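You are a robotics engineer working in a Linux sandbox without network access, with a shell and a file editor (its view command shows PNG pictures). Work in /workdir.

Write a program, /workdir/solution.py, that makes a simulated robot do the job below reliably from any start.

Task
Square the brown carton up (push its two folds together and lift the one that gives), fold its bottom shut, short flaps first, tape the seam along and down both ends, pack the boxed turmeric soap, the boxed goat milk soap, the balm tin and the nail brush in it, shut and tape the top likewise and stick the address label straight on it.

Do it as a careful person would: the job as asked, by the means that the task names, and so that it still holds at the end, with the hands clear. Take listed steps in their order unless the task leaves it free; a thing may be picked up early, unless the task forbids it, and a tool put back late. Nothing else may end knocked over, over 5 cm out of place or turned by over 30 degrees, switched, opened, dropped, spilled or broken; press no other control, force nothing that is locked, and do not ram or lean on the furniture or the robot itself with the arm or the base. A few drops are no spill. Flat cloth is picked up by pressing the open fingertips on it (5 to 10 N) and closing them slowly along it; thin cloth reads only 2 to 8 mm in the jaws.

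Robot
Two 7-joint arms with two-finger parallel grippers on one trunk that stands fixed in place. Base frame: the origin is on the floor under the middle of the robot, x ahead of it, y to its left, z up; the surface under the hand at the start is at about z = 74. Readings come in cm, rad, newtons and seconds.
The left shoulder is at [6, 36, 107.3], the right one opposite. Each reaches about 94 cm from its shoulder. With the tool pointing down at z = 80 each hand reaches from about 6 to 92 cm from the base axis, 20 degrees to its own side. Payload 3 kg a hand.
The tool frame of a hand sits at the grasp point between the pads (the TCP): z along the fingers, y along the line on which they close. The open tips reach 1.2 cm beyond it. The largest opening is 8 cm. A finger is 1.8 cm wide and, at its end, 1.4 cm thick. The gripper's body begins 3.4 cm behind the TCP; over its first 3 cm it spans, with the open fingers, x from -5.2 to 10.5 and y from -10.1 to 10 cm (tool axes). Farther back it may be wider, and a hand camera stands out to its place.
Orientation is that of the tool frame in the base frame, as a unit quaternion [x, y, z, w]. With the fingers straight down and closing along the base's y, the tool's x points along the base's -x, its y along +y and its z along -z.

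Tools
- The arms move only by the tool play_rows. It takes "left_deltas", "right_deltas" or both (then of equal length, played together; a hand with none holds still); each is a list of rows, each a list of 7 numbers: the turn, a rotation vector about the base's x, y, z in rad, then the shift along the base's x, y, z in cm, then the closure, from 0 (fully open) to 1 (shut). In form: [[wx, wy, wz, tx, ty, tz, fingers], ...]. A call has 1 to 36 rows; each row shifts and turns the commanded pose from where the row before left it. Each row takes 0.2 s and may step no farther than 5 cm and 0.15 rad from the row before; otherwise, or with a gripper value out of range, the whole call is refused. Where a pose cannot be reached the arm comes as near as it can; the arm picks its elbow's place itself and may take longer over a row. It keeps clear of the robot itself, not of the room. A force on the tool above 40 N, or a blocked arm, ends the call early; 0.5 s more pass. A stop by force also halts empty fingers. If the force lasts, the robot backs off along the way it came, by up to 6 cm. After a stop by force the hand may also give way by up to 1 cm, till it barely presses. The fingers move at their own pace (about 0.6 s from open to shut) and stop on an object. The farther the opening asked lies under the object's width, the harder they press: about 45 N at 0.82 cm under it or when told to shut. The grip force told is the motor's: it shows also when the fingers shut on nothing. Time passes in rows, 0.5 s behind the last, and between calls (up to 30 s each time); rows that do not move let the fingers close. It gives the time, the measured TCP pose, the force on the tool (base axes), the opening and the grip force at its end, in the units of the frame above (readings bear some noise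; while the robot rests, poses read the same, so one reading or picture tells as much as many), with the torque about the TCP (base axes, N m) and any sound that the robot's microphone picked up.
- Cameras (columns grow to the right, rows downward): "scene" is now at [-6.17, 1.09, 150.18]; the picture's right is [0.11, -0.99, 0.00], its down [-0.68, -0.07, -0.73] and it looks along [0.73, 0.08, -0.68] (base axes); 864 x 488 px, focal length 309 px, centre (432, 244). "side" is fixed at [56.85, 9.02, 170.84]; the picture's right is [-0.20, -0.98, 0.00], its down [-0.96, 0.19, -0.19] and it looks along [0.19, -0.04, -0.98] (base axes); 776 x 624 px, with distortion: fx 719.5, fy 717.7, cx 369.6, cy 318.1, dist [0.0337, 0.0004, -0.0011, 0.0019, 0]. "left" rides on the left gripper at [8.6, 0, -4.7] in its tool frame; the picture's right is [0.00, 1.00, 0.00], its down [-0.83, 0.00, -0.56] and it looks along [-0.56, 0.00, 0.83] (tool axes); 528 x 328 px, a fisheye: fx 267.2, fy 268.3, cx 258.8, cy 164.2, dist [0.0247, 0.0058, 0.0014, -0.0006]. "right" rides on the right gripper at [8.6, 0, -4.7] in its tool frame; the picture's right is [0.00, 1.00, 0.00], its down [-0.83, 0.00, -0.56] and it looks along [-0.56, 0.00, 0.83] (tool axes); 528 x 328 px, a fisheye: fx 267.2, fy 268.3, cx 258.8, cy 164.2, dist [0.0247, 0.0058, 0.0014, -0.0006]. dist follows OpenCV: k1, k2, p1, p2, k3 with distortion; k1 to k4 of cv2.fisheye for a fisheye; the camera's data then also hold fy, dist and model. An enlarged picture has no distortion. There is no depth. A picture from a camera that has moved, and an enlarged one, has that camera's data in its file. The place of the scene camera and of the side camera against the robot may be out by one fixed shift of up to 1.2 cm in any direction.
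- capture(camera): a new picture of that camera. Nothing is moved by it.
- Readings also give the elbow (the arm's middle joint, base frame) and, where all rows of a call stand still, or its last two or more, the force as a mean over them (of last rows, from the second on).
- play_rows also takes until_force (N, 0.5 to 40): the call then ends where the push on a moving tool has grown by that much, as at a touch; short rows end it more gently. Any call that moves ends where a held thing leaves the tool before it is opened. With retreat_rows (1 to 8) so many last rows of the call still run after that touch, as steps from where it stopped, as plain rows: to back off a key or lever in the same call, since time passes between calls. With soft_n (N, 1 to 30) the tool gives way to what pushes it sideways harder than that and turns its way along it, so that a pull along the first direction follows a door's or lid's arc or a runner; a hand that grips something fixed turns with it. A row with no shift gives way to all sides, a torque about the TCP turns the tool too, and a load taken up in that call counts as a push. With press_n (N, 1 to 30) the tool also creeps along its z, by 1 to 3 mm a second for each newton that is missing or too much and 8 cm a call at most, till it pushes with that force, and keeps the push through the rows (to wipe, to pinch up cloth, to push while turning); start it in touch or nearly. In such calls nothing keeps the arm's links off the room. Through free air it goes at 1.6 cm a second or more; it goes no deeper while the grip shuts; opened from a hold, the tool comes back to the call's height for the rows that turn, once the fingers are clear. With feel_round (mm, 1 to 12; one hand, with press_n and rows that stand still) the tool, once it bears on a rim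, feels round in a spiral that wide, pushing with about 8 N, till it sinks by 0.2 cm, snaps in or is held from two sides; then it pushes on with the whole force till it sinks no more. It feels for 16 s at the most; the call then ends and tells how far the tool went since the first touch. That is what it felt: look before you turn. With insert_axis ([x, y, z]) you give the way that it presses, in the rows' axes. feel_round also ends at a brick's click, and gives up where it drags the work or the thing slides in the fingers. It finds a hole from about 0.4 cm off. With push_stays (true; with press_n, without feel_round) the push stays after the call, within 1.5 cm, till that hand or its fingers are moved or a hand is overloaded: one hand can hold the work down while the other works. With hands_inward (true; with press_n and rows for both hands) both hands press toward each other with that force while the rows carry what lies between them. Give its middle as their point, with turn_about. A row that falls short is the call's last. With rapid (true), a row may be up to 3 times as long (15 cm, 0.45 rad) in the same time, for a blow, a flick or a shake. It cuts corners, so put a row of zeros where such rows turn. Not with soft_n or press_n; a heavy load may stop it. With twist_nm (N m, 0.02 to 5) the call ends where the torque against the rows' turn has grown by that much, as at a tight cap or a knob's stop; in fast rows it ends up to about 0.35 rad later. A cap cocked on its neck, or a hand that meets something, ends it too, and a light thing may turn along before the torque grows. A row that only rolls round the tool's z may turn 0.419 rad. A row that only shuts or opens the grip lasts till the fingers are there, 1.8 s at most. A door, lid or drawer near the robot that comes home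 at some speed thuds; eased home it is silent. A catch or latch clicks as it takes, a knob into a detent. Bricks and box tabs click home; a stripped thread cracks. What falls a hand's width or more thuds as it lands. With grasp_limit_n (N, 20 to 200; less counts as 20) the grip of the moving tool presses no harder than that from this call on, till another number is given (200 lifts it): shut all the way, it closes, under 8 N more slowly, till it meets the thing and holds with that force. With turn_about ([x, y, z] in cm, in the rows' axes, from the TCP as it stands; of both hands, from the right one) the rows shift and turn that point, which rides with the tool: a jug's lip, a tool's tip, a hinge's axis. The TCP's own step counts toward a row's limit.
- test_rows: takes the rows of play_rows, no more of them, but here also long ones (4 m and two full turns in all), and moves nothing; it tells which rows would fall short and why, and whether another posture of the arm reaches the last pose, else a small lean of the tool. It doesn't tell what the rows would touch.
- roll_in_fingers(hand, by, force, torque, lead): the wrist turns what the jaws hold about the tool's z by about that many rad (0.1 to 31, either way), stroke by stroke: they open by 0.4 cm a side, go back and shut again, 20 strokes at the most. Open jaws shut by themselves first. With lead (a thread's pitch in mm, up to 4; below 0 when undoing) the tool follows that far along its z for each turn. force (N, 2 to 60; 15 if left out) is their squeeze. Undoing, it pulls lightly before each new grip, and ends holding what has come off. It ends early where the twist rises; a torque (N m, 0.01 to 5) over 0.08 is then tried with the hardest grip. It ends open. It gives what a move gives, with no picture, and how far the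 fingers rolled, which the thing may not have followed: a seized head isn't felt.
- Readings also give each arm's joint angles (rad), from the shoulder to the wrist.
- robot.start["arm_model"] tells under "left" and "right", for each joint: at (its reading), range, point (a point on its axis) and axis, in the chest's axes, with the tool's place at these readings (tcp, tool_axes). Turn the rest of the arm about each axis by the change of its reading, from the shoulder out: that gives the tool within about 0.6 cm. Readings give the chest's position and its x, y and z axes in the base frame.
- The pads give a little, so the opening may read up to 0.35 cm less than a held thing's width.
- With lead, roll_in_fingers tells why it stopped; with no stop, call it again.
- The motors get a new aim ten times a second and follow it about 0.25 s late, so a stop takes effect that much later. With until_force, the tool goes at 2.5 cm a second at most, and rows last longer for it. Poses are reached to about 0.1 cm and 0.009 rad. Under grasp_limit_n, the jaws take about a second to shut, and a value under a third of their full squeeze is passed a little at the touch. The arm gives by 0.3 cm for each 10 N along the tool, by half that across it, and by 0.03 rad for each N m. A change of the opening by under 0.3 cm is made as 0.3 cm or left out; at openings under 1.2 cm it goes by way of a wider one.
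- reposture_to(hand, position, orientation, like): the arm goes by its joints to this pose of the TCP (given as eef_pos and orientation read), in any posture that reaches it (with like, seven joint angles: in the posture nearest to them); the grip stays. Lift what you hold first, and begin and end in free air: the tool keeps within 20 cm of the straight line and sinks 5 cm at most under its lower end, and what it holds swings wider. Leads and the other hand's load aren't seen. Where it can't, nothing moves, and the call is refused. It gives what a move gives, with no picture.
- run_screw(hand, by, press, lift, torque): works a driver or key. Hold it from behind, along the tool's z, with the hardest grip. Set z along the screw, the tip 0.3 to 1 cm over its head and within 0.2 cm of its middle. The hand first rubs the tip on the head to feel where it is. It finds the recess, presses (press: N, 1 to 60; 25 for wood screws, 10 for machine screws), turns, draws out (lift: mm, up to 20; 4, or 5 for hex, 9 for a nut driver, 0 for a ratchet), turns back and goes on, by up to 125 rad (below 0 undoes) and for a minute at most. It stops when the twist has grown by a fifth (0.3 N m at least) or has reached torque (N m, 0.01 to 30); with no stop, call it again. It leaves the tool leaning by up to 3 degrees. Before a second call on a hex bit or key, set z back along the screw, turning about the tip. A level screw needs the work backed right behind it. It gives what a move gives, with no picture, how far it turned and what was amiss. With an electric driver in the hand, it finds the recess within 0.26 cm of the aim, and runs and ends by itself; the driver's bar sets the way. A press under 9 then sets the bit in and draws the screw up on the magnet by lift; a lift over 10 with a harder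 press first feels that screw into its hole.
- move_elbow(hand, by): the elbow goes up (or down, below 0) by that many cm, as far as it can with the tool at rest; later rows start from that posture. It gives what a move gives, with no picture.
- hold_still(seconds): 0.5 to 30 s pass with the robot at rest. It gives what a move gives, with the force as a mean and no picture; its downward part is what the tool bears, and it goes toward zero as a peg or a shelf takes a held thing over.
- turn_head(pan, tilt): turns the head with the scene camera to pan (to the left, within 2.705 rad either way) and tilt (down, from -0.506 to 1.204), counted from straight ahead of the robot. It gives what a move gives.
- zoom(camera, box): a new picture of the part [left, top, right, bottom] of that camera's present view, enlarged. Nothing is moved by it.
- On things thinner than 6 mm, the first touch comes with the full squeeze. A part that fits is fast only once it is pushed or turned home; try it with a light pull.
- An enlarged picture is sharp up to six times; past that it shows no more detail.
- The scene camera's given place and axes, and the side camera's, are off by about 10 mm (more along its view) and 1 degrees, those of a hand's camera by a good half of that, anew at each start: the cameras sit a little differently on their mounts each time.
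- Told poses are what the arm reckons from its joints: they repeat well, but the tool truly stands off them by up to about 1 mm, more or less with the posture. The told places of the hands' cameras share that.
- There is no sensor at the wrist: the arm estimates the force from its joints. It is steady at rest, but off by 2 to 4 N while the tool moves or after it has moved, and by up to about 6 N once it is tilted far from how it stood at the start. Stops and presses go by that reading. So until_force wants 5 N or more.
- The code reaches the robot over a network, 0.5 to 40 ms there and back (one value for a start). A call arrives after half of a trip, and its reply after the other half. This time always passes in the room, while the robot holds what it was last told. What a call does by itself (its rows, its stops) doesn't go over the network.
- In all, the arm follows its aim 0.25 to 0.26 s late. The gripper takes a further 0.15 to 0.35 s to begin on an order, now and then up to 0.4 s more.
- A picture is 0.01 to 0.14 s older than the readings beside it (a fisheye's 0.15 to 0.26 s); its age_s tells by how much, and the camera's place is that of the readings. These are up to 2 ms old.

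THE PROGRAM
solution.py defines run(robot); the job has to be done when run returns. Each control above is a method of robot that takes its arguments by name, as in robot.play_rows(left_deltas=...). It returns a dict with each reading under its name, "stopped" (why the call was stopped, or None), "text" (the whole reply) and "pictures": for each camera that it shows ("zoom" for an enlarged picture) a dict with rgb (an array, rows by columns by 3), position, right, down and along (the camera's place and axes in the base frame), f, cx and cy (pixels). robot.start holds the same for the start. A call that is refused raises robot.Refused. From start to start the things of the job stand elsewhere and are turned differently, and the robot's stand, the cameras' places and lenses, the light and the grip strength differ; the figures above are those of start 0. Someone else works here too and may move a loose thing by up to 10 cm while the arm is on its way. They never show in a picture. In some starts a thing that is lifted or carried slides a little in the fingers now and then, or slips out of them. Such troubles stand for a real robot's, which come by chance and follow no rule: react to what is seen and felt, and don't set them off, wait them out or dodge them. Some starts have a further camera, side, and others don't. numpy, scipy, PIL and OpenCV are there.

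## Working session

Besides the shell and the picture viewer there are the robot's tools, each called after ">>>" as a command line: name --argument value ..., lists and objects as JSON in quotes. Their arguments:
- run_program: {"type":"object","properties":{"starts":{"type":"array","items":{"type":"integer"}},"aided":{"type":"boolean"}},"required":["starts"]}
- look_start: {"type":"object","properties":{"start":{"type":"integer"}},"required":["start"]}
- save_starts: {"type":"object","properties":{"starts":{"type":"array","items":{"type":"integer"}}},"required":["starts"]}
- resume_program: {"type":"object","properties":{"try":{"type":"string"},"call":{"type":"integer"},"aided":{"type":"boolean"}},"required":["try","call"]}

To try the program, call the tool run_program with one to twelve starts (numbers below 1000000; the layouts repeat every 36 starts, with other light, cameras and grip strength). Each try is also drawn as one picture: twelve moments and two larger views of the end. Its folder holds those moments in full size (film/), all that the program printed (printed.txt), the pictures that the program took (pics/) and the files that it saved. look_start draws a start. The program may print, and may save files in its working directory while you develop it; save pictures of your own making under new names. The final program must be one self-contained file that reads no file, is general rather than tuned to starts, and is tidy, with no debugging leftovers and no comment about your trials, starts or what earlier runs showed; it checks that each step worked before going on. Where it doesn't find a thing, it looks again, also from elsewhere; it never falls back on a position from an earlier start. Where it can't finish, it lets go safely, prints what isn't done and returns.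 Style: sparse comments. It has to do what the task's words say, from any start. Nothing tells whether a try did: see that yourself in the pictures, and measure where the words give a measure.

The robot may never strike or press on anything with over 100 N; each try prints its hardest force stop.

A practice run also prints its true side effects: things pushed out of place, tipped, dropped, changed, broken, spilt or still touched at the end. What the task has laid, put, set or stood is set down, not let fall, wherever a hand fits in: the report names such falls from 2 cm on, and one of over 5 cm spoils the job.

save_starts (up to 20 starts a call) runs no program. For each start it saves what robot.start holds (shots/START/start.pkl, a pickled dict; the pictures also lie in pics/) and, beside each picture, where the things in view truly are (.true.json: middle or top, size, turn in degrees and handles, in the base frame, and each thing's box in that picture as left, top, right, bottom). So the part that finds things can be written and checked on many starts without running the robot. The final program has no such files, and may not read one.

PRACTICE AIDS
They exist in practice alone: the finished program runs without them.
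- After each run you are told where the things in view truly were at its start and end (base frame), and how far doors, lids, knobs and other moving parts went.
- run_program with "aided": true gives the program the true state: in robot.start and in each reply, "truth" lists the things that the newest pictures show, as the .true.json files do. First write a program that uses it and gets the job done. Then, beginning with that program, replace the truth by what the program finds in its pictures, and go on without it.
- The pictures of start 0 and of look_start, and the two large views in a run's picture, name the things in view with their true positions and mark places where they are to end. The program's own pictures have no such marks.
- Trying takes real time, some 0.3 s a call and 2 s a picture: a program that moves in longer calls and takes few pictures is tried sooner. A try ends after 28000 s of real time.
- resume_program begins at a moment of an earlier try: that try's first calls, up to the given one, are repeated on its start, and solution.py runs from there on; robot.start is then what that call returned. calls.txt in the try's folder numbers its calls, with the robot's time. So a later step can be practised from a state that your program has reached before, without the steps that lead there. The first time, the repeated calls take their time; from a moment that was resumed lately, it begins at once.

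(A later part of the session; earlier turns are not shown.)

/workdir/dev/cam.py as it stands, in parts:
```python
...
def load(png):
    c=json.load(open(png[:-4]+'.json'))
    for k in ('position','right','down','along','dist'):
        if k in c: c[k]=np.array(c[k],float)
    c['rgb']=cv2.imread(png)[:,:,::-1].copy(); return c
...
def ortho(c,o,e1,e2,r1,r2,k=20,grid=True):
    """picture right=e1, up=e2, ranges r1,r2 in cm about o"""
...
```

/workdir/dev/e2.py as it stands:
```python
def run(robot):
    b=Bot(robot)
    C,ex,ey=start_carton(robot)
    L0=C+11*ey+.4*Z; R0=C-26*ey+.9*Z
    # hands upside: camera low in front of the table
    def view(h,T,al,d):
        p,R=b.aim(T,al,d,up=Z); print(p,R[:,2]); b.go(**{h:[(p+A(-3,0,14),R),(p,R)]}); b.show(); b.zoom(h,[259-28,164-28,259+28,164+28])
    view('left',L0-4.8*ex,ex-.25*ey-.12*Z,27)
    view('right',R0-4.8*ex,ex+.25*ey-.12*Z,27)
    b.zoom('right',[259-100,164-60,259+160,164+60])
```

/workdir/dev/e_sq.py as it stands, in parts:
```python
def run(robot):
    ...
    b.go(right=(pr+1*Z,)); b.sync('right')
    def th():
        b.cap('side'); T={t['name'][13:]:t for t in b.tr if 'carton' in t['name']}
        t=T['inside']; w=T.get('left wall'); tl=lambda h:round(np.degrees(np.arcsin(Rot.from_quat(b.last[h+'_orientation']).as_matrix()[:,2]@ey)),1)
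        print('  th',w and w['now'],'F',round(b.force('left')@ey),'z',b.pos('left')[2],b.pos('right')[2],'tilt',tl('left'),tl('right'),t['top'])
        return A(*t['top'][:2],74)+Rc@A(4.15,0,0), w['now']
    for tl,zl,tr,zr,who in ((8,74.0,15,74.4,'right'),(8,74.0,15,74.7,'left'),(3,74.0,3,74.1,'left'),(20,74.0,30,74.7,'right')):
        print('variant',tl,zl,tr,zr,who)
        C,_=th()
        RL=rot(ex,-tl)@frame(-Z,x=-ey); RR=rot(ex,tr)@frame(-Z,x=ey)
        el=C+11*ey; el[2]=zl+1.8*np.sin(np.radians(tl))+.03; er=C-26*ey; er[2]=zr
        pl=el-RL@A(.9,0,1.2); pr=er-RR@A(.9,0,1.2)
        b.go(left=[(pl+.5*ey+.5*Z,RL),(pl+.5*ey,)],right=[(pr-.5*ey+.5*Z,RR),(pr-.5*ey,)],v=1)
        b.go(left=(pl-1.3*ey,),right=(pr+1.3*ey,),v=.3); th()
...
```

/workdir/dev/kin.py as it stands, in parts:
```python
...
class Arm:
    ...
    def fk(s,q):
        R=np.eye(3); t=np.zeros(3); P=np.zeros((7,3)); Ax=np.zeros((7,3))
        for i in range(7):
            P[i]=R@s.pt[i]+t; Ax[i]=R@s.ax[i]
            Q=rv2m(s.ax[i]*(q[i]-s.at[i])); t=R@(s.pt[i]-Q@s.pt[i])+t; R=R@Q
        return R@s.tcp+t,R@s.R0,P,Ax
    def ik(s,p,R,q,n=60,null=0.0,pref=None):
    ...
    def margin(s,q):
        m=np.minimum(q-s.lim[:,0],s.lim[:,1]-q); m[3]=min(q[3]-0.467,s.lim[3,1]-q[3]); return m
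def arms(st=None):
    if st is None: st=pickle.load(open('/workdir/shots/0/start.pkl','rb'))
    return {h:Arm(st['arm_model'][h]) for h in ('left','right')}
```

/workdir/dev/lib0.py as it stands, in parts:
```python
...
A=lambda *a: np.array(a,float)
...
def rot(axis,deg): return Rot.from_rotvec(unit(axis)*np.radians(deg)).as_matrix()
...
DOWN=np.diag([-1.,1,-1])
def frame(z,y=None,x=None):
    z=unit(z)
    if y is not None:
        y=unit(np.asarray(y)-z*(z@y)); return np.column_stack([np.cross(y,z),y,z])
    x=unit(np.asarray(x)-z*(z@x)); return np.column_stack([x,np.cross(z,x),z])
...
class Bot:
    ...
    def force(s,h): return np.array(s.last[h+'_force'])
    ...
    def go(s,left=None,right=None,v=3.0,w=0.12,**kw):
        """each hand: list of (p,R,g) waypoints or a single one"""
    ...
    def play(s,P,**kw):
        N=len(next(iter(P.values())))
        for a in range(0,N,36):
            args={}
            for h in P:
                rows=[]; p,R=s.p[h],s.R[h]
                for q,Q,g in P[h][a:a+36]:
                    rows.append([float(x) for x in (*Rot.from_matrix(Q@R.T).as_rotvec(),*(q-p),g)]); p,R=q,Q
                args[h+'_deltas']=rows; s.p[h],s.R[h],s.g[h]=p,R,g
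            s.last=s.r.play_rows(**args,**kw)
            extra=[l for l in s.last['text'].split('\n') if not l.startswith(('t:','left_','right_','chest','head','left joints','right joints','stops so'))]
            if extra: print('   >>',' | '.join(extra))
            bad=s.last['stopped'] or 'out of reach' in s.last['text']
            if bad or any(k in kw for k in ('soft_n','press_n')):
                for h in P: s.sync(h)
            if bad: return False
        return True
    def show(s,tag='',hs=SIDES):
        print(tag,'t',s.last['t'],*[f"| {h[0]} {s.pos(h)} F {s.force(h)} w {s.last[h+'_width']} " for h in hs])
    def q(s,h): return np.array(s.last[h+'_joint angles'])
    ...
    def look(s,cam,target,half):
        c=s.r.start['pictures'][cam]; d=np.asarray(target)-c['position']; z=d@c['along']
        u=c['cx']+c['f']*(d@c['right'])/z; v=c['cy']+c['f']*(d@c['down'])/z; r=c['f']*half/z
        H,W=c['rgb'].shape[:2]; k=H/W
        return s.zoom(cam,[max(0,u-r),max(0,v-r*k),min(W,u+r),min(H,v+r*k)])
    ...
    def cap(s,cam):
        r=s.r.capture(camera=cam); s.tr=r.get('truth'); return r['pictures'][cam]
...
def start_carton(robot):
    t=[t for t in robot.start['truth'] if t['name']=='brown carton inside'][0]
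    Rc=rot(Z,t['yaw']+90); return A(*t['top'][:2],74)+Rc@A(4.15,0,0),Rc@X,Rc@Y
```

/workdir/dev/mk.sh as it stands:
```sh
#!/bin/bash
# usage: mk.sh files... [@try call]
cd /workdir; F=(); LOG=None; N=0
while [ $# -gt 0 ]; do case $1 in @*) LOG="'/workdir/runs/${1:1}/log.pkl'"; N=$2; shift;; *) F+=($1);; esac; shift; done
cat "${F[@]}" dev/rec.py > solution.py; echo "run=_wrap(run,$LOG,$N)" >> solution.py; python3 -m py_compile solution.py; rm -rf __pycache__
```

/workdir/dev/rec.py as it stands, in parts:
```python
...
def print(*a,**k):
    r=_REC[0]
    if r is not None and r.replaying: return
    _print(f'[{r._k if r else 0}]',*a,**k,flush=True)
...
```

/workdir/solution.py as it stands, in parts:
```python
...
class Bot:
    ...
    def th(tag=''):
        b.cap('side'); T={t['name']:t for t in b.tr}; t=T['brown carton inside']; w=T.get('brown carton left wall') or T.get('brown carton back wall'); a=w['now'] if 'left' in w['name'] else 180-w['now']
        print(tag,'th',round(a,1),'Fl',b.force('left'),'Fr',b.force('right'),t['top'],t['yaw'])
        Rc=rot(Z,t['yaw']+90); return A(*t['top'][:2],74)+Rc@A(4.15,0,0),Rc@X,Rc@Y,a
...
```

>>> resume_program --try "019_start26" --call 65 --aided true

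```text
start 26: the program ran to its end; ended at 223 s after 22 calls; force stops 0; side effects: order carton right is still touched; order mat is still touched; picture: runs/020_start26/film.png
truly, at the start (base frame, cm): brown carton middle [68.6, -0.9, 74.2], turned -103.0 degrees; boxed turmeric soap middle [62.9, 23.7, 75.8], turned -96.0 degrees; brown carton inside top [64.5, 0.1, 81.8], turned -103.0 degrees; boxed goat milk soap middle [64.6, 35.6, 75.8], turned -91.0 degrees; balm tin middle [72.7, 21.8, 75.8], turned -98.0 degrees; nail brush middle [74.8, 33.6, 75.9], turned -104.0 degrees; address label middle [88.2, 23.1, 81.5], turned -93.0 degrees; brown carton back bottom flap middle [56.7, -13.5, 75.1], turned to 0.0 degrees (shut 90.0, open 0.0); brown carton front bottom flap middle [60.2, 1.1, 74.2], turned to 0.0 degrees (shut 90.0, open 0.0); brown carton right bottom flap middle [56.3, -17.0, 74.4], turned to -0.0 degrees (shut 90.0, open 0.0); brown carton left bottom flap middle [61.4, 4.4, 74.8], turned to 0.0 degrees (shut 90.0, open 0.0); brown carton back wall middle [65.1, -15.5, 75.1], turned to 178.0 degrees (shut 90.0, open 0.0); brown carton left wall middle [69.4, 2.5, 74.8], turned to 2.0 degrees (shut 90.0, open 0.0); brown carton back top flap middle [73.5, -17.5, 75.1], turned to 0.0 degrees (shut 90.0, open 0.0); goods mat middle [68.9, 28.9, 74.2], turned -98.0 degrees; brown carton front top flap middle [77.0, -2.9, 74.2], turned to 0.0 degrees (shut 90.0, open 0.0)
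truly, at the end (base frame, cm): brown carton middle [68.4, 6.0, 74.3], turned -100.0 degrees; boxed turmeric soap middle [62.7, 24.2, 75.8], turned -98.0 degrees; boxed goat milk soap middle [64.8, 36.1, 75.8], turned -93.0 degrees; balm tin middle [72.5, 22.0, 75.8], turned -100.0 degrees; nail brush middle [75.0, 33.7, 75.9], turned -106.0 degrees; address label middle [88.2, 23.1, 81.5], turned -93.0 degrees; goods mat middle [68.9, 29.2, 74.2], turned -100.0 degrees; brown carton right wall middle [67.1, -1.8, 81.2], turned to 116.6 degrees (shut 90.0, open 0.0); brown carton right bottom flap middle [58.9, -0.3, 81.2], turned to -0.1 degrees (shut 90.0, open 0.0); brown carton left wall middle [71.0, 20.2, 81.2], turned to 116.6 degrees (shut 90.0, open 0.0); brown carton left bottom flap middle [62.9, 21.7, 81.2], turned to 0.1 degrees (shut 90.0, open 0.0); brown carton right top flap middle [75.2, -3.2, 81.2], turned to -0.2 degrees (shut 90.0, open 0.0); brown carton back wall middle [69.6, 12.5, 88.1], turned to 63.4 degrees (shut 90.0, open 0.0); brown carton back bottom flap middle [61.1, 14.0, 88.1], turned to 0.0 degrees (shut 90.0, open 0.0); brown carton back top flap middle [78.1, 10.9, 88.1], turned to 0.0 degrees (shut 90.0, open 0.0); brown carton left top flap middle [79.1, 18.8, 81.2], turned to -0.0 degrees (shut 90.0, open 0.0)
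truly, parts that move: brown carton back bottom flap turns from 90 (shut) to 0 (open) degrees: 0 at the start, 0 to 0 on the way, 0 at the end; brown carton front bottom flap turns from 90 (shut) to 0 (open) degrees: 0 at the start, 0 to 0 on the way, 0 at the end; brown carton right bottom flap turns from 90 (shut) to 0 (open) degrees: -0 at the start, -0.1 to -0 on the way, -0.1 at the end; brown carton left bottom flap turns from 90 (shut) to 0 (open) degrees: 0 at the start, 0 to 0.1 on the way, 0.1 at the end; brown carton back wall turns from 90 (shut) to 0 (open) degrees: 178 at the start, 63.4 to 178 on the way, 63.4 at the end; brown carton left wall turns from 90 (shut) to 0 (open) degrees: 2 at the start, 2 to 116.6 on the way, 116.6 at the end; brown carton back top flap turns from 90 (shut) to 0 (open) degrees: 0 at the start, 0 to 0 on the way, 0 at the end; brown carton front top flap turns from 90 (shut) to 0 (open) degrees: 0 at the start, 0 to 0 on the way, 0 at the end
[1]  th 116.2 Fl [-4.   0.1  7.3] Fr [-1.6 -1.   2.2] [64.1, 6.7, 82.0] -101.0
[3] 5 th 116.2 Fl [-3.5  0.   6.6] Fr [-1.7 -1.   1.9] [64.1, 6.7, 82.0] -101.0
[5] rel th 64.1 Fl [-3.6  0.4  6.3] Fr [-0.5  0.4 -0.3] [64.1, 6.7, 81.9] -101.0
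[7] later th 64.1 Fl [-3.6  0.1  6.6] Fr [-0.7  0.3 -0.5] [64.1, 6.7, 81.9] -101.0
[10] 30 th 116.6 Fl [-3.6  0.1  6.7] Fr [ 0.5 -1.   0.2] [64.2, 6.6, 82.0] -100.0
[12] rel th 66.7 Fl [-3.8  0.6  7. ] Fr [0.4 0.6 1.4] [64.2, 6.7, 81.9] -101.0
[14] later th 66.7 Fl [-3.4  0.2  6.7] Fr [0.3 1.1 1.6] [64.2, 6.7, 81.9] -101.0
[17] 30 th 116.5 Fl [-3.3  0.3  6.7] Fr [-0.4 -1.3  1.8] [64.2, 6.6, 82.0] -100.0
[19] rel th 66.7 Fl [-3.8  0.6  7.1] Fr [-0.3  0.3  1.1] [64.2, 6.7, 81.9] -101.0
[21] later th 66.7 Fl [-3.3  0.3  6.7] Fr [-0.8  0.4  1. ] [64.2, 6.7, 81.9] -101.0
```

```bash
cd /workdir; python3 - <<'E'
import sys; sys.path.insert(0,'dev')
from cam import *
import glob
ims=[]
for s in (26,3,14,20):
    c=load(f'shots/{s}/pics/000_scene.png')
    ims.append(ortho(c,(0,0,74),(0,-1,0),(1,0,0),(-55,65),(40,105),k=6))
cv2.imwrite('dev/s.png',np.vstack([np.hstack(ims[:2]),np.hstack(ims[2:])]))
E
```

```text
(no output)
```

View /workdir/dev/s.png

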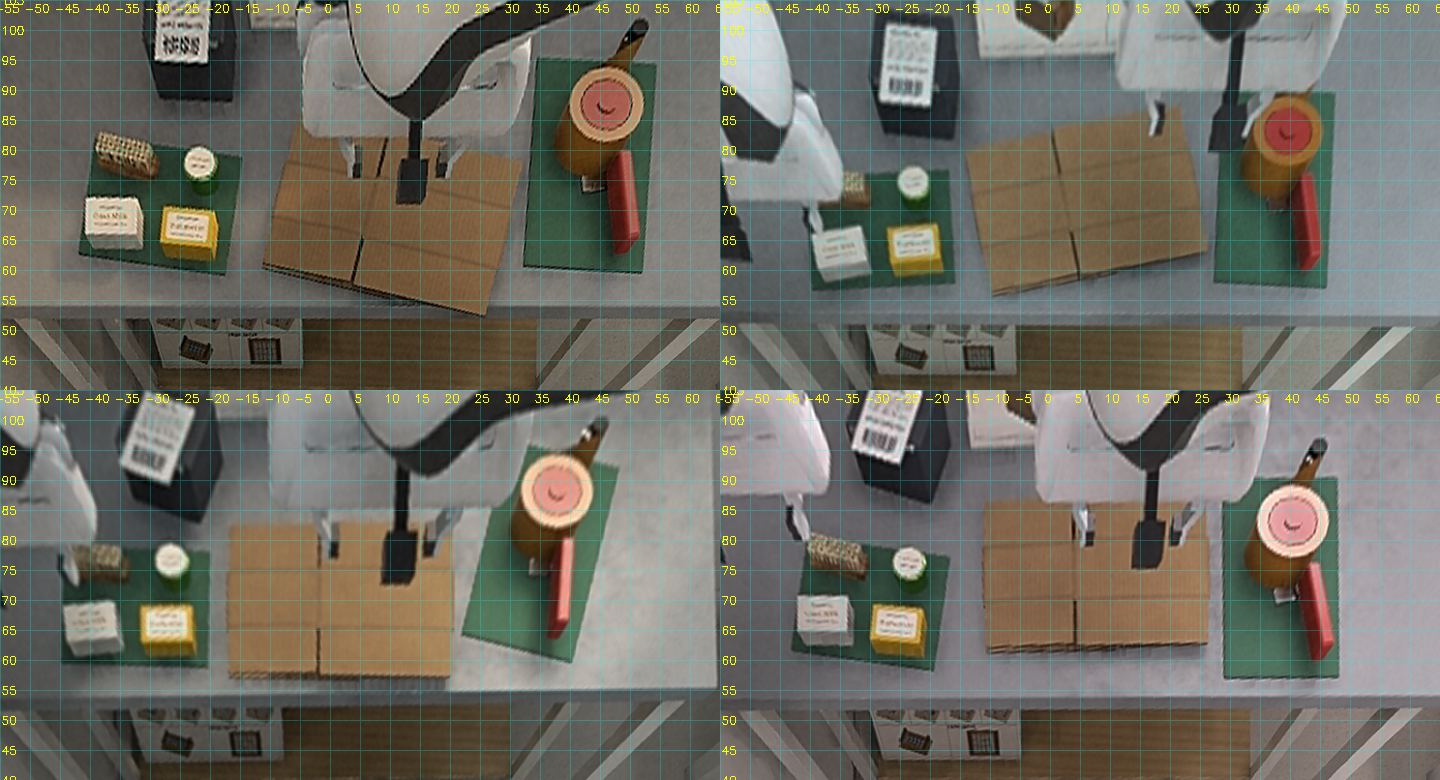

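```bash
cd /workdir; python3 - <<'E'
s=open('dev/lib0.py').read()
s=s.replace("""extra=[l for l in s.last['text'].split('\\n') if not l.startswith(('t:','left_','right_','chest','head','left joints','right joints','stops so'))]""",
"""extra=[l for l in s.last['text'].split('\\n') if not l.startswith(('t:','left_','right_','chest','head','left joints allow','right joints allow','stops so'))]""")
s+='''
def state(b,tag='',cams=('side','scene'),quiet=False):
    T={}
    for c in cams:
        b.cap(c); T.update({t['name'][13:]:t for t in b.tr if 'carton' in t['name']})
        if '' in T and len(T)>6: break
    w=[T[k]['now'] if k!='back wall' else 180-T[k]['now'] for k in ('left wall','right wall','back wall') if k in T]
    a=w[0] if w else None
    fl=' '.join(f"{k[0] if k[:2]!='ba' else 'k'}{k.split()[1][0].upper()}{t['now']:.0f}" for k,t in sorted(T.items()) if 'flap' in k)
    t=T.get('inside') or {}; c=T.get('') or {}
    if not quiet: print(tag,'th',a and round(a,1),fl,'| in',t.get('top'),t.get('yaw'),'| c',c.get('centre'),c.get('yaw'),c.get('tilt'),'Fl',b.force('left'),'Fr',b.force('right'))
    return T,a
def lying(b,tag=''):
    T,a=state(b,tag); t=T['inside']; Rc=rot(Z,t['yaw']+90)
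    return A(*t['top'][:2],74)+Rc@A(4.15,0,0),Rc@X,Rc@Y,a
'''
open('dev/lib0.py','w').write(s)
E
cat > dev/e.py <<'E'
EDGE=54
def run(robot):
    b=Bot(robot)
    C,ex,ey=start_carton(robot)
    HL=lambda ey:frame(-Z,x=ey); HR=lambda ey:frame(-Z,x=-ey)
    def pts(C,ey,h): return C+5*ey+Z*(2.0+h),C-15*ey+Z*(2.45+h)
    l,r=pts(C,ey,8); b.go(left=(l,HL(ey),1),right=(r,HR(ey),1),w=.14)
    l,r=pts(C,ey,.7); b.go(left=(l,),right=(r,),v=1.5); b.show()
    l,r=pts(C,ey,-.9); b.go(left=(l,),right=(r,),v=.4); b.show()
    C1=A(EDGE+8.2,2,74)
    l,r=pts(C1,Y,-.9); b.go(left=(l,HL(Y)),right=(r,HR(Y)),v=.7); b.show()
    l,r=pts(C1,Y,3); b.go(left=(l,),right=(r,),v=1)
    C,ex,ey,a=lying(b)
    g=.4
    def poses(tl,zl,tr,zr):
        RL=rot(ex,-tl)@HL(ey); RR=rot(ex,tr)@HR(ey)
        el=C+11*ey; el[2]=zl; er=C-26*ey; er[2]=zr
        return el-RL@A(-.9,0,1.2),RL,er-RR@A(-.9,0,1.2),RR
    pl,RL,pr,RR=poses(8,74.28,-8,74.6)
    b.go(left=[(pl+ey+3*Z,RL,g),(pl+ey+.5*Z,),(pl+ey,)],right=[(pr-ey+3*Z,RR,g),(pr-ey+.5*Z,),(pr-ey,)],v=1.5); b.show()
    for o in (0,.4,.7,1.0,1.3):
        b.go(left=(pl-o*ey,),right=(pr+o*ey,),v=.3); _,_,_,a=lying(b,o)
        if a>3.5: break
        if o==0: continue
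        b.go(right=(pr+o*ey+1.2*Z,),v=.3); _,_,_,a=lying(b,'lift')
        if a>3.5: break
        b.go(right=(pr+o*ey,),v=.3)
E
dev/mk.sh dev/lib0.py dev/e.py
```

```text
(no output)
```

>>> run_program --starts '[26]' --aided true

```text
start 26: the program ran to its end; ended at 31 s after 28 calls; force stops 0; side effects: order carton is still touched; order carton back is still touched; order carton left is still touched; picture: runs/021_start26/film.png
truly, at the start (base frame, cm): brown carton middle [68.6, -0.9, 74.2], turned -103.0 degrees; boxed turmeric soap middle [62.9, 23.7, 75.8], turned -96.0 degrees; brown carton inside top [64.5, 0.1, 81.8], turned -103.0 degrees; boxed goat milk soap middle [64.6, 35.6, 75.8], turned -91.0 degrees; balm tin middle [72.7, 21.8, 75.8], turned -98.0 degrees; nail brush middle [74.8, 33.6, 75.9], turned -104.0 degrees; address label middle [88.2, 23.1, 81.5], turned -93.0 degrees; brown carton back bottom flap middle [56.7, -13.5, 75.1], turned to 0.0 degrees (shut 90.0, open 0.0); brown carton front bottom flap middle [60.2, 1.1, 74.2], turned to 0.0 degrees (shut 90.0, open 0.0); brown carton right bottom flap middle [56.3, -17.0, 74.4], turned to -0.0 degrees (shut 90.0, open 0.0); brown carton left bottom flap middle [61.4, 4.4, 74.8], turned to 0.0 degrees (shut 90.0, open 0.0); brown carton back wall middle [65.1, -15.5, 75.1], turned to 178.0 degrees (shut 90.0, open 0.0); brown carton left wall middle [69.4, 2.5, 74.8], turned to 2.0 degrees (shut 90.0, open 0.0); brown carton back top flap middle [73.5, -17.5, 75.1], turned to 0.0 degrees (shut 90.0, open 0.0); goods mat middle [68.9, 28.9, 74.2], turned -98.0 degrees; brown carton front top flap middle [77.0, -2.9, 74.2], turned to 0.0 degrees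 (shut 90.0, open 0.0)
truly, at the end (base frame, cm): brown carton middle [62.4, 1.9, 74.2], turned -90.0 degrees; boxed turmeric soap middle [62.9, 23.7, 75.8], turned -96.0 degrees; brown carton inside top [58.1, 1.9, 81.8], turned -90.0 degrees; boxed goat milk soap middle [64.6, 35.6, 75.8], turned -91.0 degrees; balm tin middle [72.7, 21.8, 75.8], turned -98.0 degrees; nail brush middle [74.8, 33.6, 75.9], turned -104.0 degrees; address label middle [88.2, 23.1, 81.5], turned -93.0 degrees; brown carton left wall middle [62.4, 5.5, 75.4], turned to 6.6 degrees (shut 90.0, open 0.0); brown carton right wall middle [62.3, -16.6, 75.0], turned to 6.6 degrees (shut 90.0, open 0.0); brown carton left top flap middle [70.6, 5.4, 75.4], turned to 0.0 degrees (shut 90.0, open 0.0); brown carton right top flap middle [70.5, -16.6, 75.0], turned to -0.0 degrees (shut 90.0, open 0.0); brown carton back wall middle [62.3, -13.0, 76.3], turned to 173.4 degrees (shut 90.0, open 0.0); brown carton right bottom flap middle [54.1, -16.6, 75.0], turned to -0.0 degrees (shut 90.0, open 0.0); brown carton left bottom flap middle [54.1, 5.5, 75.4], turned to 0.0 degrees (shut 90.0, open 0.0); brown carton back top flap middle [70.9, -13.0, 76.3], turned to 0.0 degrees (shut 90.0, open 0.0); brown carton back bottom flap middle [53.7, -13.0, 76.3], turned to 0.0 degrees (shut 90.0, open 0.0)
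truly, parts that move: brown carton back bottom flap turns from 90 (shut) to 0 (open) degrees: 0 at the start, 0 to 0 on the way, 0 at the end; brown carton front bottom flap turns from 90 (shut) to 0 (open) degrees: 0 at the start, 0 to 0 on the way, 0 at the end; brown carton right bottom flap turns from 90 (shut) to 0 (open) degrees: -0 at the start, -0 to -0 on the way, -0 at the end; brown carton left bottom flap turns from 90 (shut) to 0 (open) degrees: 0 at the start, 0 to 0 on the way, 0 at the end; brown carton back wall turns from 90 (shut) to 0 (open) degrees: 178 at the start, 173.4 to 178 on the way, 173.4 at the end; brown carton left wall turns from 90 (shut) to 0 (open) degrees: 2 at the start, 2 to 6.6 on the way, 6.6 at the end; brown carton back top flap turns from 90 (shut) to 0 (open) degrees: 0 at the start, 0 to 0 on the way, 0 at the end; brown carton front top flap turns from 90 (shut) to 0 (open) degrees: 0 at the start, 0 to 0.1 on the way, 0.1 at the end
[2]  t 5.5 | l [69.68  3.95 76.76] F [-0.5  1.6  1.5] w 0.0  | r [ 65.3  -15.45  77.15] F [0.1 1.  0.6] w 0.0 
[3]  t 7.1 | l [69.73  4.02 76.15] F [-7.9  5.4 18.3] w 0.0  | r [ 65.2  -15.49  76.51] F [-9.3 -1.7 20.3] w 0.0 
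[4]  t 10.0 | l [62.76  6.78 76.14] F [ 5.5 -0.6 15.9] w 0.0  | r [ 62.72 -13.21  76.49] F [ 5.9 -5.3 17.7] w 0.0 
[6]  th 2.0 kB0 kT0 fB0 fT0 lB0 lT0 rB-0 | in [58.1, 1.9, 81.8] -90.0 | c [62.3, 1.9, 74.2] -90.0 0 Fl [-1.1 -0.1 -1. ] Fr [-1.   0.4  0.4]
[7]  t 14.4 | l [62.35 14.94 75.42] F [-0.8  1.8 -0.1] w 4.84  | r [ 62.28 -25.87  75.81] F [0.3 1.4 0. ] w 4.78 
[9] 0 th 2.0 kB0 kT0 fB0 fT0 lB0 lT0 rB-0 | in [58.1, 1.9, 81.8] -90.0 | c [62.3, 1.9, 74.2] -90.0 0 Fl [-2.1  4.5  0.3] Fr [ 0.5 -1.   0.2]
[11] 0.4 th 2.0 kB0 kT0 fB0 fT0 lB0 lT0 rB-0 | in [58.1, 1.9, 81.9] -90.0 | c [62.3, 1.9, 74.2] -90.0 0 Fl [-0.3 10.2  1.2] Fr [ 0.  -8.6  1.6]
[13] lift th 2.0 kB0 kT0 fB0 fT0 lB0 lT0 rB-0 | in [58.1, 2.1, 82.2] -90.0 | c [62.3, 1.9, 74.5] -90.0 2 Fl [-0.9 10.2  1.3] Fr [-0.9 -7.5 -0.4]
[16] 0.7 th 2.0 kB0 kT0 fB0 fT0 lB0 lT0 rB-0 | in [58.1, 1.9, 81.9] -90.0 | c [62.3, 1.9, 74.2] -90.0 0 Fl [-0.5 15.5  1. ] Fr [  0.4 -12.4   1.8]
[18] lift th 2.0 kB0 kT0 fB0 fT0 lB0 lT0 rB-0 | in [58.1, 2.2, 82.2] -90.0 | c [62.3, 1.9, 74.5] -90.0 2 Fl [-0.5 15.9  1.2] Fr [  0.2 -14.7   0.5]
[21] 1.0 th 2.0 kB0 kT0 fB0 fT0 lB0 lT0 rB-0 | in [58.1, 1.9, 81.8] -90.0 | c [62.4, 1.9, 74.2] -90.0 0 Fl [ 0.4 21.4  1.5] Fr [ -1.1 -20.1   3.9]
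[23] lift th 2.0 kB0 kT0 fB0 fT0 lB0 lT0 rB-0 | in [58.1, 2.2, 82.2] -90.0 | c [62.4, 1.9, 74.5] -90.0 2 Fl [-1.  21.6  1.7] Fr [ -1.3 -20.6  -0.7]
[26] 1.3 th 2.0 kB0 kT0 fB0 fT0 lB0 lT0 rB-0 | in [58.1, 1.9, 81.8] -90.0 | c [62.4, 1.9, 74.2] -90.0 0 Fl [-1.5 27.7  2.4] Fr [ -2.3 -25.    4.3]
[28] lift th 6.6 kB0 kT0 fB0 fT0 lB0 lT0 rB-0 | in [58.1, 1.9, 81.8] -90.0 | c [62.4, 1.9, 74.2] -90.0 0 Fl [-1.  27.5  2.1] Fr [ -0.7 -24.8   2.2]
```

```bash
cd /workdir; python3 - <<'E'
s=open('dev/e.py').read()
i=s.index("    for o in (0,.4")
s=s[:i]+'''    def th():
        b.cap('side'); T={t['name'][13:]:t for t in b.tr}; return T['left wall']['now'] if 'left wall' in T else 180-T['back wall']['now']
    for var in ((8,74.28,8,74.95,'right',1.2),(8,74.28,8,75.1,'right',1.2),(8,74.28,8,74.8,'right',1.2),(8,74.4,8,74.95,'right',1.2),(8,74.28,-8,74.6,'right',3),(8,74.28,0,74.6,'left',2)):
        pl,RL,pr,RR=poses(*var[:4]); up={'left':0*Z,'right':0*Z}; up[var[4]]=var[5]*Z
        b.go(left=(pl+.6*ey,RL),right=(pr-.6*ey,RR),v=1)
        b.go(left=(pl-.2*ey,),right=(pr+.2*ey,),v=.3); a=th(); res=[('down',a,round(b.force('left')[1]))]
        for o in (.2,.5,.8,1.1,1.4,1.7):
            if a>3.5: break
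            b.go(left=(pl-o*ey+up['left'],),right=(pr+o*ey+up['right'],),v=.3); a=th(); res.append((a,round(b.force('left')[1]-b.force('right')[1])/2))
        b.go(left=[(pl,),(pl+.6*ey,)],right=[(pr,),(pr-.6*ey,)],v=.5)
        print(var,res,'after',th())
'''
open('dev/e2.py','w').write(s)
E
dev/mk.sh dev/lib0.py dev/e2.py @021_start26 7
```

```text
(no output)
```

>>> resume_program --try "021_start26" --call 7 --aided true

```text
start 26: the program ran to its end; ended at 78 s after 96 calls; force stops 0; side effects: order carton back is still touched; picture: runs/022_start26/film.png
truly, at the start (base frame, cm): brown carton middle [68.6, -0.9, 74.2], turned -103.0 degrees; boxed turmeric soap middle [62.9, 23.7, 75.8], turned -96.0 degrees; brown carton inside top [64.5, 0.1, 81.8], turned -103.0 degrees; boxed goat milk soap middle [64.6, 35.6, 75.8], turned -91.0 degrees; balm tin middle [72.7, 21.8, 75.8], turned -98.0 degrees; nail brush middle [74.8, 33.6, 75.9], turned -104.0 degrees; address label middle [88.2, 23.1, 81.5], turned -93.0 degrees; brown carton back bottom flap middle [56.7, -13.5, 75.1], turned to 0.0 degrees (shut 90.0, open 0.0); brown carton front bottom flap middle [60.2, 1.1, 74.2], turned to 0.0 degrees (shut 90.0, open 0.0); brown carton right bottom flap middle [56.3, -17.0, 74.4], turned to -0.0 degrees (shut 90.0, open 0.0); brown carton left bottom flap middle [61.4, 4.4, 74.8], turned to 0.0 degrees (shut 90.0, open 0.0); brown carton back wall middle [65.1, -15.5, 75.1], turned to 178.0 degrees (shut 90.0, open 0.0); brown carton left wall middle [69.4, 2.5, 74.8], turned to 2.0 degrees (shut 90.0, open 0.0); brown carton back top flap middle [73.5, -17.5, 75.1], turned to 0.0 degrees (shut 90.0, open 0.0);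 goods mat middle [68.9, 28.9, 74.2], turned -98.0 degrees; brown carton front top flap middle [77.0, -2.9, 74.2], turned to 0.0 degrees (shut 90.0, open 0.0)
truly, at the end (base frame, cm): brown carton middle [62.5, -0.7, 74.6], turned -90.0 degrees; boxed turmeric soap middle [62.9, 23.7, 75.8], turned -96.0 degrees; brown carton inside top [58.3, -0.9, 82.2], turned -90.0 degrees; boxed goat milk soap middle [64.6, 35.6, 75.8], turned -91.0 degrees; balm tin middle [72.7, 21.8, 75.8], turned -98.0 degrees; nail brush middle [74.8, 33.6, 75.9], turned -104.0 degrees; address label middle [88.2, 23.1, 81.5], turned -93.0 degrees; brown carton right wall middle [62.4, -19.2, 74.2], turned to 2.0 degrees (shut 90.0, open 0.0); brown carton back wall middle [62.4, -15.7, 74.9], turned to 178.0 degrees (shut 90.0, open 0.0); brown carton right top flap middle [70.6, -19.2, 74.2], turned to 0.0 degrees (shut 90.0, open 0.0); brown carton right bottom flap middle [54.2, -19.1, 74.2], turned to 0.0 degrees (shut 90.0, open 0.0); brown carton left wall middle [62.6, 2.8, 75.3], turned to 2.0 degrees (shut 90.0, open 0.0); brown carton back top flap middle [71.1, -15.8, 74.9], turned to 0.0 degrees (shut 90.0, open 0.0); brown carton back bottom flap middle [53.8, -15.6, 74.9], turned to 0.0 degrees (shut 90.0, open 0.0); brown carton left bottom flap middle [54.3, 2.9, 75.3], turned to 0.0 degrees (shut 90.0, open 0.0); brown carton left top flap middle [70.8, 2.7, 75.3], turned to 0.0 degrees (shut 90.0, open 0.0)
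truly, parts that move: brown carton back bottom flap turns from 90 (shut) to 0 (open) degrees: 0 at the start, 0 to 0 on the way, 0 at the end; brown carton front bottom flap turns from 90 (shut) to 0 (open) degrees: 0 at the start, 0 to 0 on the way, 0 at the end; brown carton right bottom flap turns from 90 (shut) to 0 (open) degrees: -0 at the start, -0 to -0 on the way, 0 at the end; brown carton left bottom flap turns from 90 (shut) to 0 (open) degrees: 0 at the start, 0 to 0 on the way, 0 at the end; brown carton back wall turns from 90 (shut) to 0 (open) degrees: 178 at the start, 173.5 to 178 on the way, 178 at the end; brown carton left wall turns from 90 (shut) to 0 (open) degrees: 2 at the start, 2 to 6.5 on the way, 2 at the end; brown carton back top flap turns from 90 (shut) to 0 (open) degrees: 0 at the start, 0 to 0 on the way, 0 at the end; brown carton front top flap turns from 90 (shut) to 0 (open) degrees: 0 at the start, 0 to 0 on the way, 0 at the end
[7]  t 14.4 | l [62.35 14.94 75.42] F [-0.8  1.8 -0.1] w 4.84  | r [ 62.28 -25.87  75.81] F [0.3 1.4 0. ] w 4.78 
[18] (8, 74.28, 8, 74.95, 'right', 1.2) [('down', 2.0, 7), (2.0, 4.0), (2.5, 9.0), (6.5, 15.5)] after 2.0
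[35] (8, 74.28, 8, 75.1, 'right', 1.2) [('down', 2.0, 6), (2.0, 0.5), (2.0, 1.0), (2.0, 1.5), (2.0, 1.5), (2.0, 1.0), (2.0, 0.5)] after 2.0
[52] (8, 74.28, 8, 74.8, 'right', 1.2) [('down', 2.0, 3), (2.0, 0.5), (2.0, 0.0), (2.0, 0.0), (2.0, 0.5), (2.0, 0.0), (2.0, 0.0)] after 2.0
[69] (8, 74.4, 8, 74.95, 'right', 1.2) [('down', 2.0, 1), (2.0, 0.0), (2.0, 0.0), (2.0, 1.0), (2.0, 1.5), (2.0, 0.5), (2.0, 0.5)] after 2.0
[86] (8, 74.28, -8, 74.6, 'right', 3) [('down', 2.0, 4), (2.0, 2.0), (2.0, 1.5), (2.0, 2.0), (2.0, 2.0), (2.0, 1.0), (2.0, 1.0)] after 2.0
[103] (8, 74.28, 0, 74.6, 'left', 2) [('down', 2.0, 1), (2.0, 1.5), (2.0, 3.0), (2.0, 2.5), (2.0, 3.0), (2.0, 3.0), (2.0, 2.0)] after 2.0
```

```bash
cd /workdir; python3 - <<'E'
s=open('dev/e.py').read()
i=s.index("    for o in (0,.4")
s=s[:i]+'''    pl,RL,pr,RR=poses(8,74.28,8,74.82)
    b.go(left=(pl+.6*ey,RL),right=(pr-.6*ey,RR),v=1)
    b.go(left=(pl-.4*ey,),right=(pr+.4*ey,),v=.3)
    for o in (.5,.8,1.1,1.4,1.7):
        b.go(left=(pl-o*ey,),right=(pr+o*ey+1.5*Z,),v=.3); _,_,_,a=lying(b,o)
        if a>4: break
    def at(a): t=np.radians(a); return (pr+ey*(15-15*np.cos(t))+Z*(15*np.sin(t)-.52+.4),)
    b.go(left=(pl-.1*ey,),right=[(at(8)[0]+.3*ey,)],v=.5)
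    b.go(right=[at(x) for x in range(12,53,4)],v=1.1); lying(b,'top')
    b.last=robot.hold_still(seconds=6); lying(b,'held')
    b.go(right=[at(x) for x in range(48,19,-4)]+[(at(18)[0]-2*ey,)],v=1.1)
    b.go(left=[(pl+.7*ey+2*Z,),(pl+4*ey+22*Z,)],right=[(at(18)[0]-3*ey+3*Z,),(A(50,-20,98),)])
    C,ex,ey,a=lying(b,'rel')
    M=C-11*ey+.35*Z
    def pinch(a,back=0,s=4.0):
        t=np.radians(a); u=-ey*np.cos(t)+Z*np.sin(t); n=np.cross(ex,-u)
        n=ey*np.sin(t)+Z*np.cos(t)
        return (M+s*u-.175*n-ex*(12.2-1.0+back),frame(ex,x=-u))
    p,R=pinch(a,6)
    b.go(right=[(A(46,-18,98),DOWN),(A(44,-14,92),frame(X,x=-Z)),(p+8*Z,R),(p,R,.72)],w=.14); b.show(); print(b.q('right'))
    b.go(right=pinch(a),v=1); b.cap('right'); b.go(right=(None,None,1)); b.show()
    b.go(right=[pinch(x) for x in np.linspace(a,90,12)],w=.12); lying(b,90); print(b.q('right'))
    b.go(right=[pinch(x) for x in np.linspace(90,133,8)],w=.12); lying(b,133); print(b.q('right'),b.last['right_ft_torque'],b.last['right_width'])
    b.last=robot.hold_still(seconds=12); lying(b,'held')
    b.go(right=[pinch(x) for x in np.linspace(133,90,8)],w=.12); lying(b,90)
    b.go(right=(None,None,.3)); lying(b,'open')
    b.go(right=pinch(90,8)); lying(b,'out'); b.look('scene',C+5*Z,30)
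'''
open('dev/e2.py','w').write(s)
E
dev/mk.sh dev/lib0.py dev/e2.py @021_start26 7
```

```text
(no output)
```

>>> resume_program --try "021_start26" --call 7 --aided true

```text
start 26: the program ran to its end; ended at 62 s after 31 calls; force stops 0; side effects: none; picture: runs/023_start26/film.png
truly, at the start (base frame, cm): brown carton middle [68.6, -0.9, 74.2], turned -103.0 degrees; boxed turmeric soap middle [62.9, 23.7, 75.8], turned -96.0 degrees; brown carton inside top [64.5, 0.1, 81.8], turned -103.0 degrees; boxed goat milk soap middle [64.6, 35.6, 75.8], turned -91.0 degrees; balm tin middle [72.7, 21.8, 75.8], turned -98.0 degrees; nail brush middle [74.8, 33.6, 75.9], turned -104.0 degrees; address label middle [88.2, 23.1, 81.5], turned -93.0 degrees; brown carton back bottom flap middle [56.7, -13.5, 75.1], turned to 0.0 degrees (shut 90.0, open 0.0); brown carton front bottom flap middle [60.2, 1.1, 74.2], turned to 0.0 degrees (shut 90.0, open 0.0); brown carton right bottom flap middle [56.3, -17.0, 74.4], turned to -0.0 degrees (shut 90.0, open 0.0); brown carton left bottom flap middle [61.4, 4.4, 74.8], turned to 0.0 degrees (shut 90.0, open 0.0); brown carton back wall middle [65.1, -15.5, 75.1], turned to 178.0 degrees (shut 90.0, open 0.0); brown carton left wall middle [69.4, 2.5, 74.8], turned to 2.0 degrees (shut 90.0, open 0.0); brown carton back top flap middle [73.5, -17.5, 75.1], turned to 0.0 degrees (shut 90.0, open 0.0); goods mat middle [68.9, 28.9, 74.2], turned -98.0 degrees; brown carton front top flap middle [77.0, -2.9, 74.2], turned to 0.0 degrees (shut 90.0, open 0.0)
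truly, at the end (base frame, cm): brown carton middle [62.2, 1.7, 74.2], turned -90.0 degrees; boxed turmeric soap middle [62.9, 23.7, 75.8], turned -96.0 degrees; brown carton inside top [58.0, 1.7, 81.8], turned -90.0 degrees; boxed goat milk soap middle [64.6, 35.6, 75.8], turned -91.0 degrees; balm tin middle [72.7, 21.8, 75.8], turned -98.0 degrees; nail brush middle [74.8, 33.6, 75.9], turned -104.0 degrees; address label middle [88.2, 23.1, 81.5], turned -93.0 degrees; brown carton back bottom flap middle [53.6, -12.4, 79.7], turned to 0.0 degrees (shut 90.0, open 0.0); brown carton right bottom flap middle [54.0, -16.4, 76.8], turned to -0.0 degrees (shut 90.0, open 0.0); brown carton back wall middle [62.2, -12.4, 79.7], turned to 159.9 degrees (shut 90.0, open 0.0); brown carton left wall middle [62.2, 5.7, 77.1], turned to 20.1 degrees (shut 90.0, open 0.0); brown carton right wall middle [62.2, -16.4, 76.8], turned to 20.1 degrees (shut 90.0, open 0.0); brown carton left top flap middle [70.4, 5.7, 77.1], turned to 0.0 degrees (shut 90.0, open 0.0); brown carton left bottom flap middle [53.9, 5.7, 77.1], turned to 0.0 degrees (shut 90.0, open 0.0); brown carton front bottom flap middle [53.6, 1.7, 74.2], turned to 0.0 degrees (shut 90.0, open 0.0); goods mat middle [68.9, 28.9, 74.2], turned -98.0 degrees
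truly, parts that move: brown carton back bottom flap turns from 90 (shut) to 0 (open) degrees: 0 at the start, 0 to 0 on the way, 0 at the end; brown carton front bottom flap turns from 90 (shut) to 0 (open) degrees: 0 at the start, 0 to 0 on the way, 0 at the end; brown carton right bottom flap turns from 90 (shut) to 0 (open) degrees: -0 at the start, -0 to -0 on the way, -0 at the end; brown carton left bottom flap turns from 90 (shut) to 0 (open) degrees: 0 at the start, 0 to 0 on the way, 0 at the end; brown carton back wall turns from 90 (shut) to 0 (open) degrees: 178 at the start, 128.1 to 178 on the way, 159.9 at the end; brown carton left wall turns from 90 (shut) to 0 (open) degrees: 2 at the start, 2 to 51.9 on the way, 20.1 at the end; brown carton back top flap turns from 90 (shut) to 0 (open) degrees: 0 at the start, 0 to 0 on the way, 0 at the end; brown carton front top flap turns from 90 (shut) to 0 (open) degrees: 0 at the start, 0 to 0.2 on the way, 0.2 at the end
 -90.0 | c [62.2, 1.7, 74.3] -90.0 1 Fl [-0.5  4.9 -2.1] Fr [-1.6 -2.6  1.6]
[18] held th 51.9 kB0 kT0 fB0 fT0 lB0 lT0 | in [58.0, 1.7, 82.0] -90.0 | c [62.2, 1.7, 74.3] -90.0 0 Fl [-0.4  4.7 -2. ] Fr [-1.5 -2.4  1.7]
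[21] rel th 20.1 kB0 kT0 fT0 lB0 lT0 rT0 | in [58.0, 1.7, 81.8] -90.0 | c [62.2, 1.7, 74.2] -90.0 0 Fl [-0.1  2.4 -1. ] Fr [-2.2  1.1 -0.2]
[22]    >> right hand out of reach, approached as far as the arm can: row 23 (row 23: the arm would meet the robot's body; short by 0.4 cm and 0.087 rad)
[22]  t 42.3 | l [62.34 17.91 97.44] F [-0.4  0.9 -0.4] w 4.84  | r [ 44.32 -14.51  92.74] F [-2.9  3.2  2.2] w 4.78 
[22] [-0.58 -1.72  2.05  2.57  2.75  0.13 -0.7 ]
[23]    >> right hand out of reach, approached as far as the arm can: row 1 (row 1: the arm would meet the robot's body; short by 1.0 cm and 0.07 rad)
[25]  t 44.7 | l [62.34 17.91 97.44] F [-0.5  0.7 -0.3] w 4.84  | r [ 44.31 -14.51  92.75] F [-3.2  3.   2.5] w 0.0 
[26]    >> right hand out of reach, approached as far as the arm can: row 1 (row 1: the arm would meet the robot's body; short by 1.7 cm and 0.105 rad)
[27] 90 th 20.1 kB0 fB0 lB0 lT0 rB-0 | in [58.0, 1.7, 81.8] -90.0 | c [62.2, 1.7, 74.2] -90.0 0 Fl [-0.5  0.7 -0.3] Fr [-3.2  3.3  2.5]
[27] [-0.58 -1.72  2.05  2.58  2.75  0.13 -0.7 ]
[28]    >> right hand out of reach, approached as far as the arm can: row 1 (row 1: the arm would meet the robot's body; short by 2.8 cm and 0.035 rad)
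[29] 133 th 20.1 kB0 fB0 lB0 lT0 rB-0 | in [58.0, 1.7, 81.8] -90.0 | c [62.2, 1.7, 74.2] -90.0 0 Fl [-0.5  0.7 -0.3] Fr [-3.3  3.1  2.5]
[29] [-0.58 -1.72  2.05  2.58  2.75  0.13 -0.7 ] [-0.13, 0.12, -0.42] 0.0
[31] held th 20.1 kB0 fB0 lB0 lT0 rB-0 | in [58.0, 1.7, 81.8] -90.0 | c [62.2, 1.7, 74.2] -90.0 0 Fl [-0.5  0.8 -0.3] Fr [-3.2  3.   2.5]
[32]    >> right hand out of reach, approached as far as the arm can: row 1 (row 1: the arm would meet the robot's body; short by 2.6 cm and 0.105 rad)
[33] 90 th 20.1 kB0 fB0 lB0 lT0 rB-0 | in [58.0, 1.7, 81.8] -90.0 | c [62.2, 1.7, 74.2] -90.0 0 Fl [-0.5  0.8 -0.3] Fr [-3.3  3.2  2.3]
[35] open th 20.1 kB0 fB0 lB0 lT0 rB-0 | in [58.0, 1.7, 81.8] -90.0 | c [62.2, 1.7, 74.2] -90.0 0 Fl [-0.5  0.8 -0.2] Fr [-3.3  3.1  2.4]
[36]    >> right hand out of reach, approached as far as the arm can: row 1 (row 1: the arm would meet the robot's body; short by 2.4 cm and 0.035 rad)
[37] out th 20.1 kB0 fB0 lB0 lT0 rB-0 | in [58.0, 1.7, 81.8] -90.0 | c [62.2, 1.7, 74.2] -90.0 0 Fl [-0.5  0.8 -0.3] Fr [-3.2  2.9  2.3]
```

```bash
cd /workdir; cat > dev/t.py <<'E'
import sys; sys.path.insert(0,'dev')
from kin import *; from lib0 import *
Ar=arms()
def sols(h,p,R,n=150,seed=0):
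    a=Ar[h]; rng=np.random.default_rng(seed); out=[]
    for i in range(n):
        q,e=a.ik(p,R,rng.uniform(a.lim[:,0]*.8,a.lim[:,1]*.8),n=80)
        if e<.05 and a.margin(q).min()>.1:
            if all(np.abs(q-o).max()>.35 for o in out): out.append(q)
    return out
if __name__=='__main__':
    for h,p in (('right',A(48,-12,77)),('right',A(51,-9,78)),('left',A(51,-9,78))):
        print(h,p)
        for q in sorted(sols(h,p,frame(X,x=-Z)),key=lambda q:-Ar[h].fk(q)[2][3][2]):
            P=Ar[h].fk(q)[2]
            if abs(q[0])<1.8: print(q,'elbow',P[3].round(0),'wrist',P[5].round(0),'m',Ar[h].margin(q).min().round(2))
E
python3 dev/t.py
```

```text
right [ 48. -12.  77.]
[ 0.78  0.75  0.06  2.48 -2.31  1.66 -3.1 ] elbow [ 25. -16. 125.] wrist [ 27. -12.  86.] m 0.55
[ 0.42  0.8   0.33  2.51 -2.48  1.82 -3.25] elbow [ 30. -22. 124.] wrist [ 27. -13.  86.] m 0.38
[ 1.49  0.88 -0.5   2.43 -2.05  1.27 -2.88] elbow [ 12.  -7. 122.] wrist [ 27. -10.  85.] m 0.6
[ 0.05  0.93  0.57  2.53 -2.73  1.97 -3.46] elbow [ 35. -30. 121.] wrist [ 27. -15.  85.] m 0.13
[-1.19 -1.22  2.3   2.39 -1.85  0.84 -2.72] elbow [ -0.  -4. 113.] wrist [27. -8. 85.] m 0.51
right [51. -9. 78.]
[ 0.77  0.74  0.06  2.39 -2.33  1.59 -3.18] elbow [ 25. -17. 125.] wrist [30. -9. 87.] m 0.47
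[ 0.07  0.91  0.6   2.44 -2.71  1.88 -3.51] elbow [ 35. -29. 121.] wrist [ 30. -12.  86.] m 0.14
[-1.24 -1.22  2.26  2.3  -1.88  0.8  -2.78] elbow [  2.  -4. 113.] wrist [30. -6. 86.] m 0.51
left [51. -9. 78.]
[ 0.85  0.91  0.21  1.96 -2.18  1.54 -3.47] elbow [ 24.  12. 120.] wrist [30. -6. 86.] m 0.18
[ 1.34  0.93 -0.29  1.93 -1.91  1.24 -3.34] elbow [ 15.   7. 120.] wrist [30. -7. 87.] m 0.31
[ 1.68  1.09 -0.66  1.91 -1.69  0.96 -3.28] elbow [  8.   5. 116.] wrist [30. -8. 87.] m 0.37
[-1.35 -1.17  2.36  1.91 -1.6   0.85 -3.27] elbow [  5.   4. 114.] wrist [30. -8. 87.] m 0.37
[-1.07 -1.56  2.03  1.94 -1.16  0.45 -3.37] elbow [ -3.   5. 104.] wrist [30. -7. 87.] m 0.17
```

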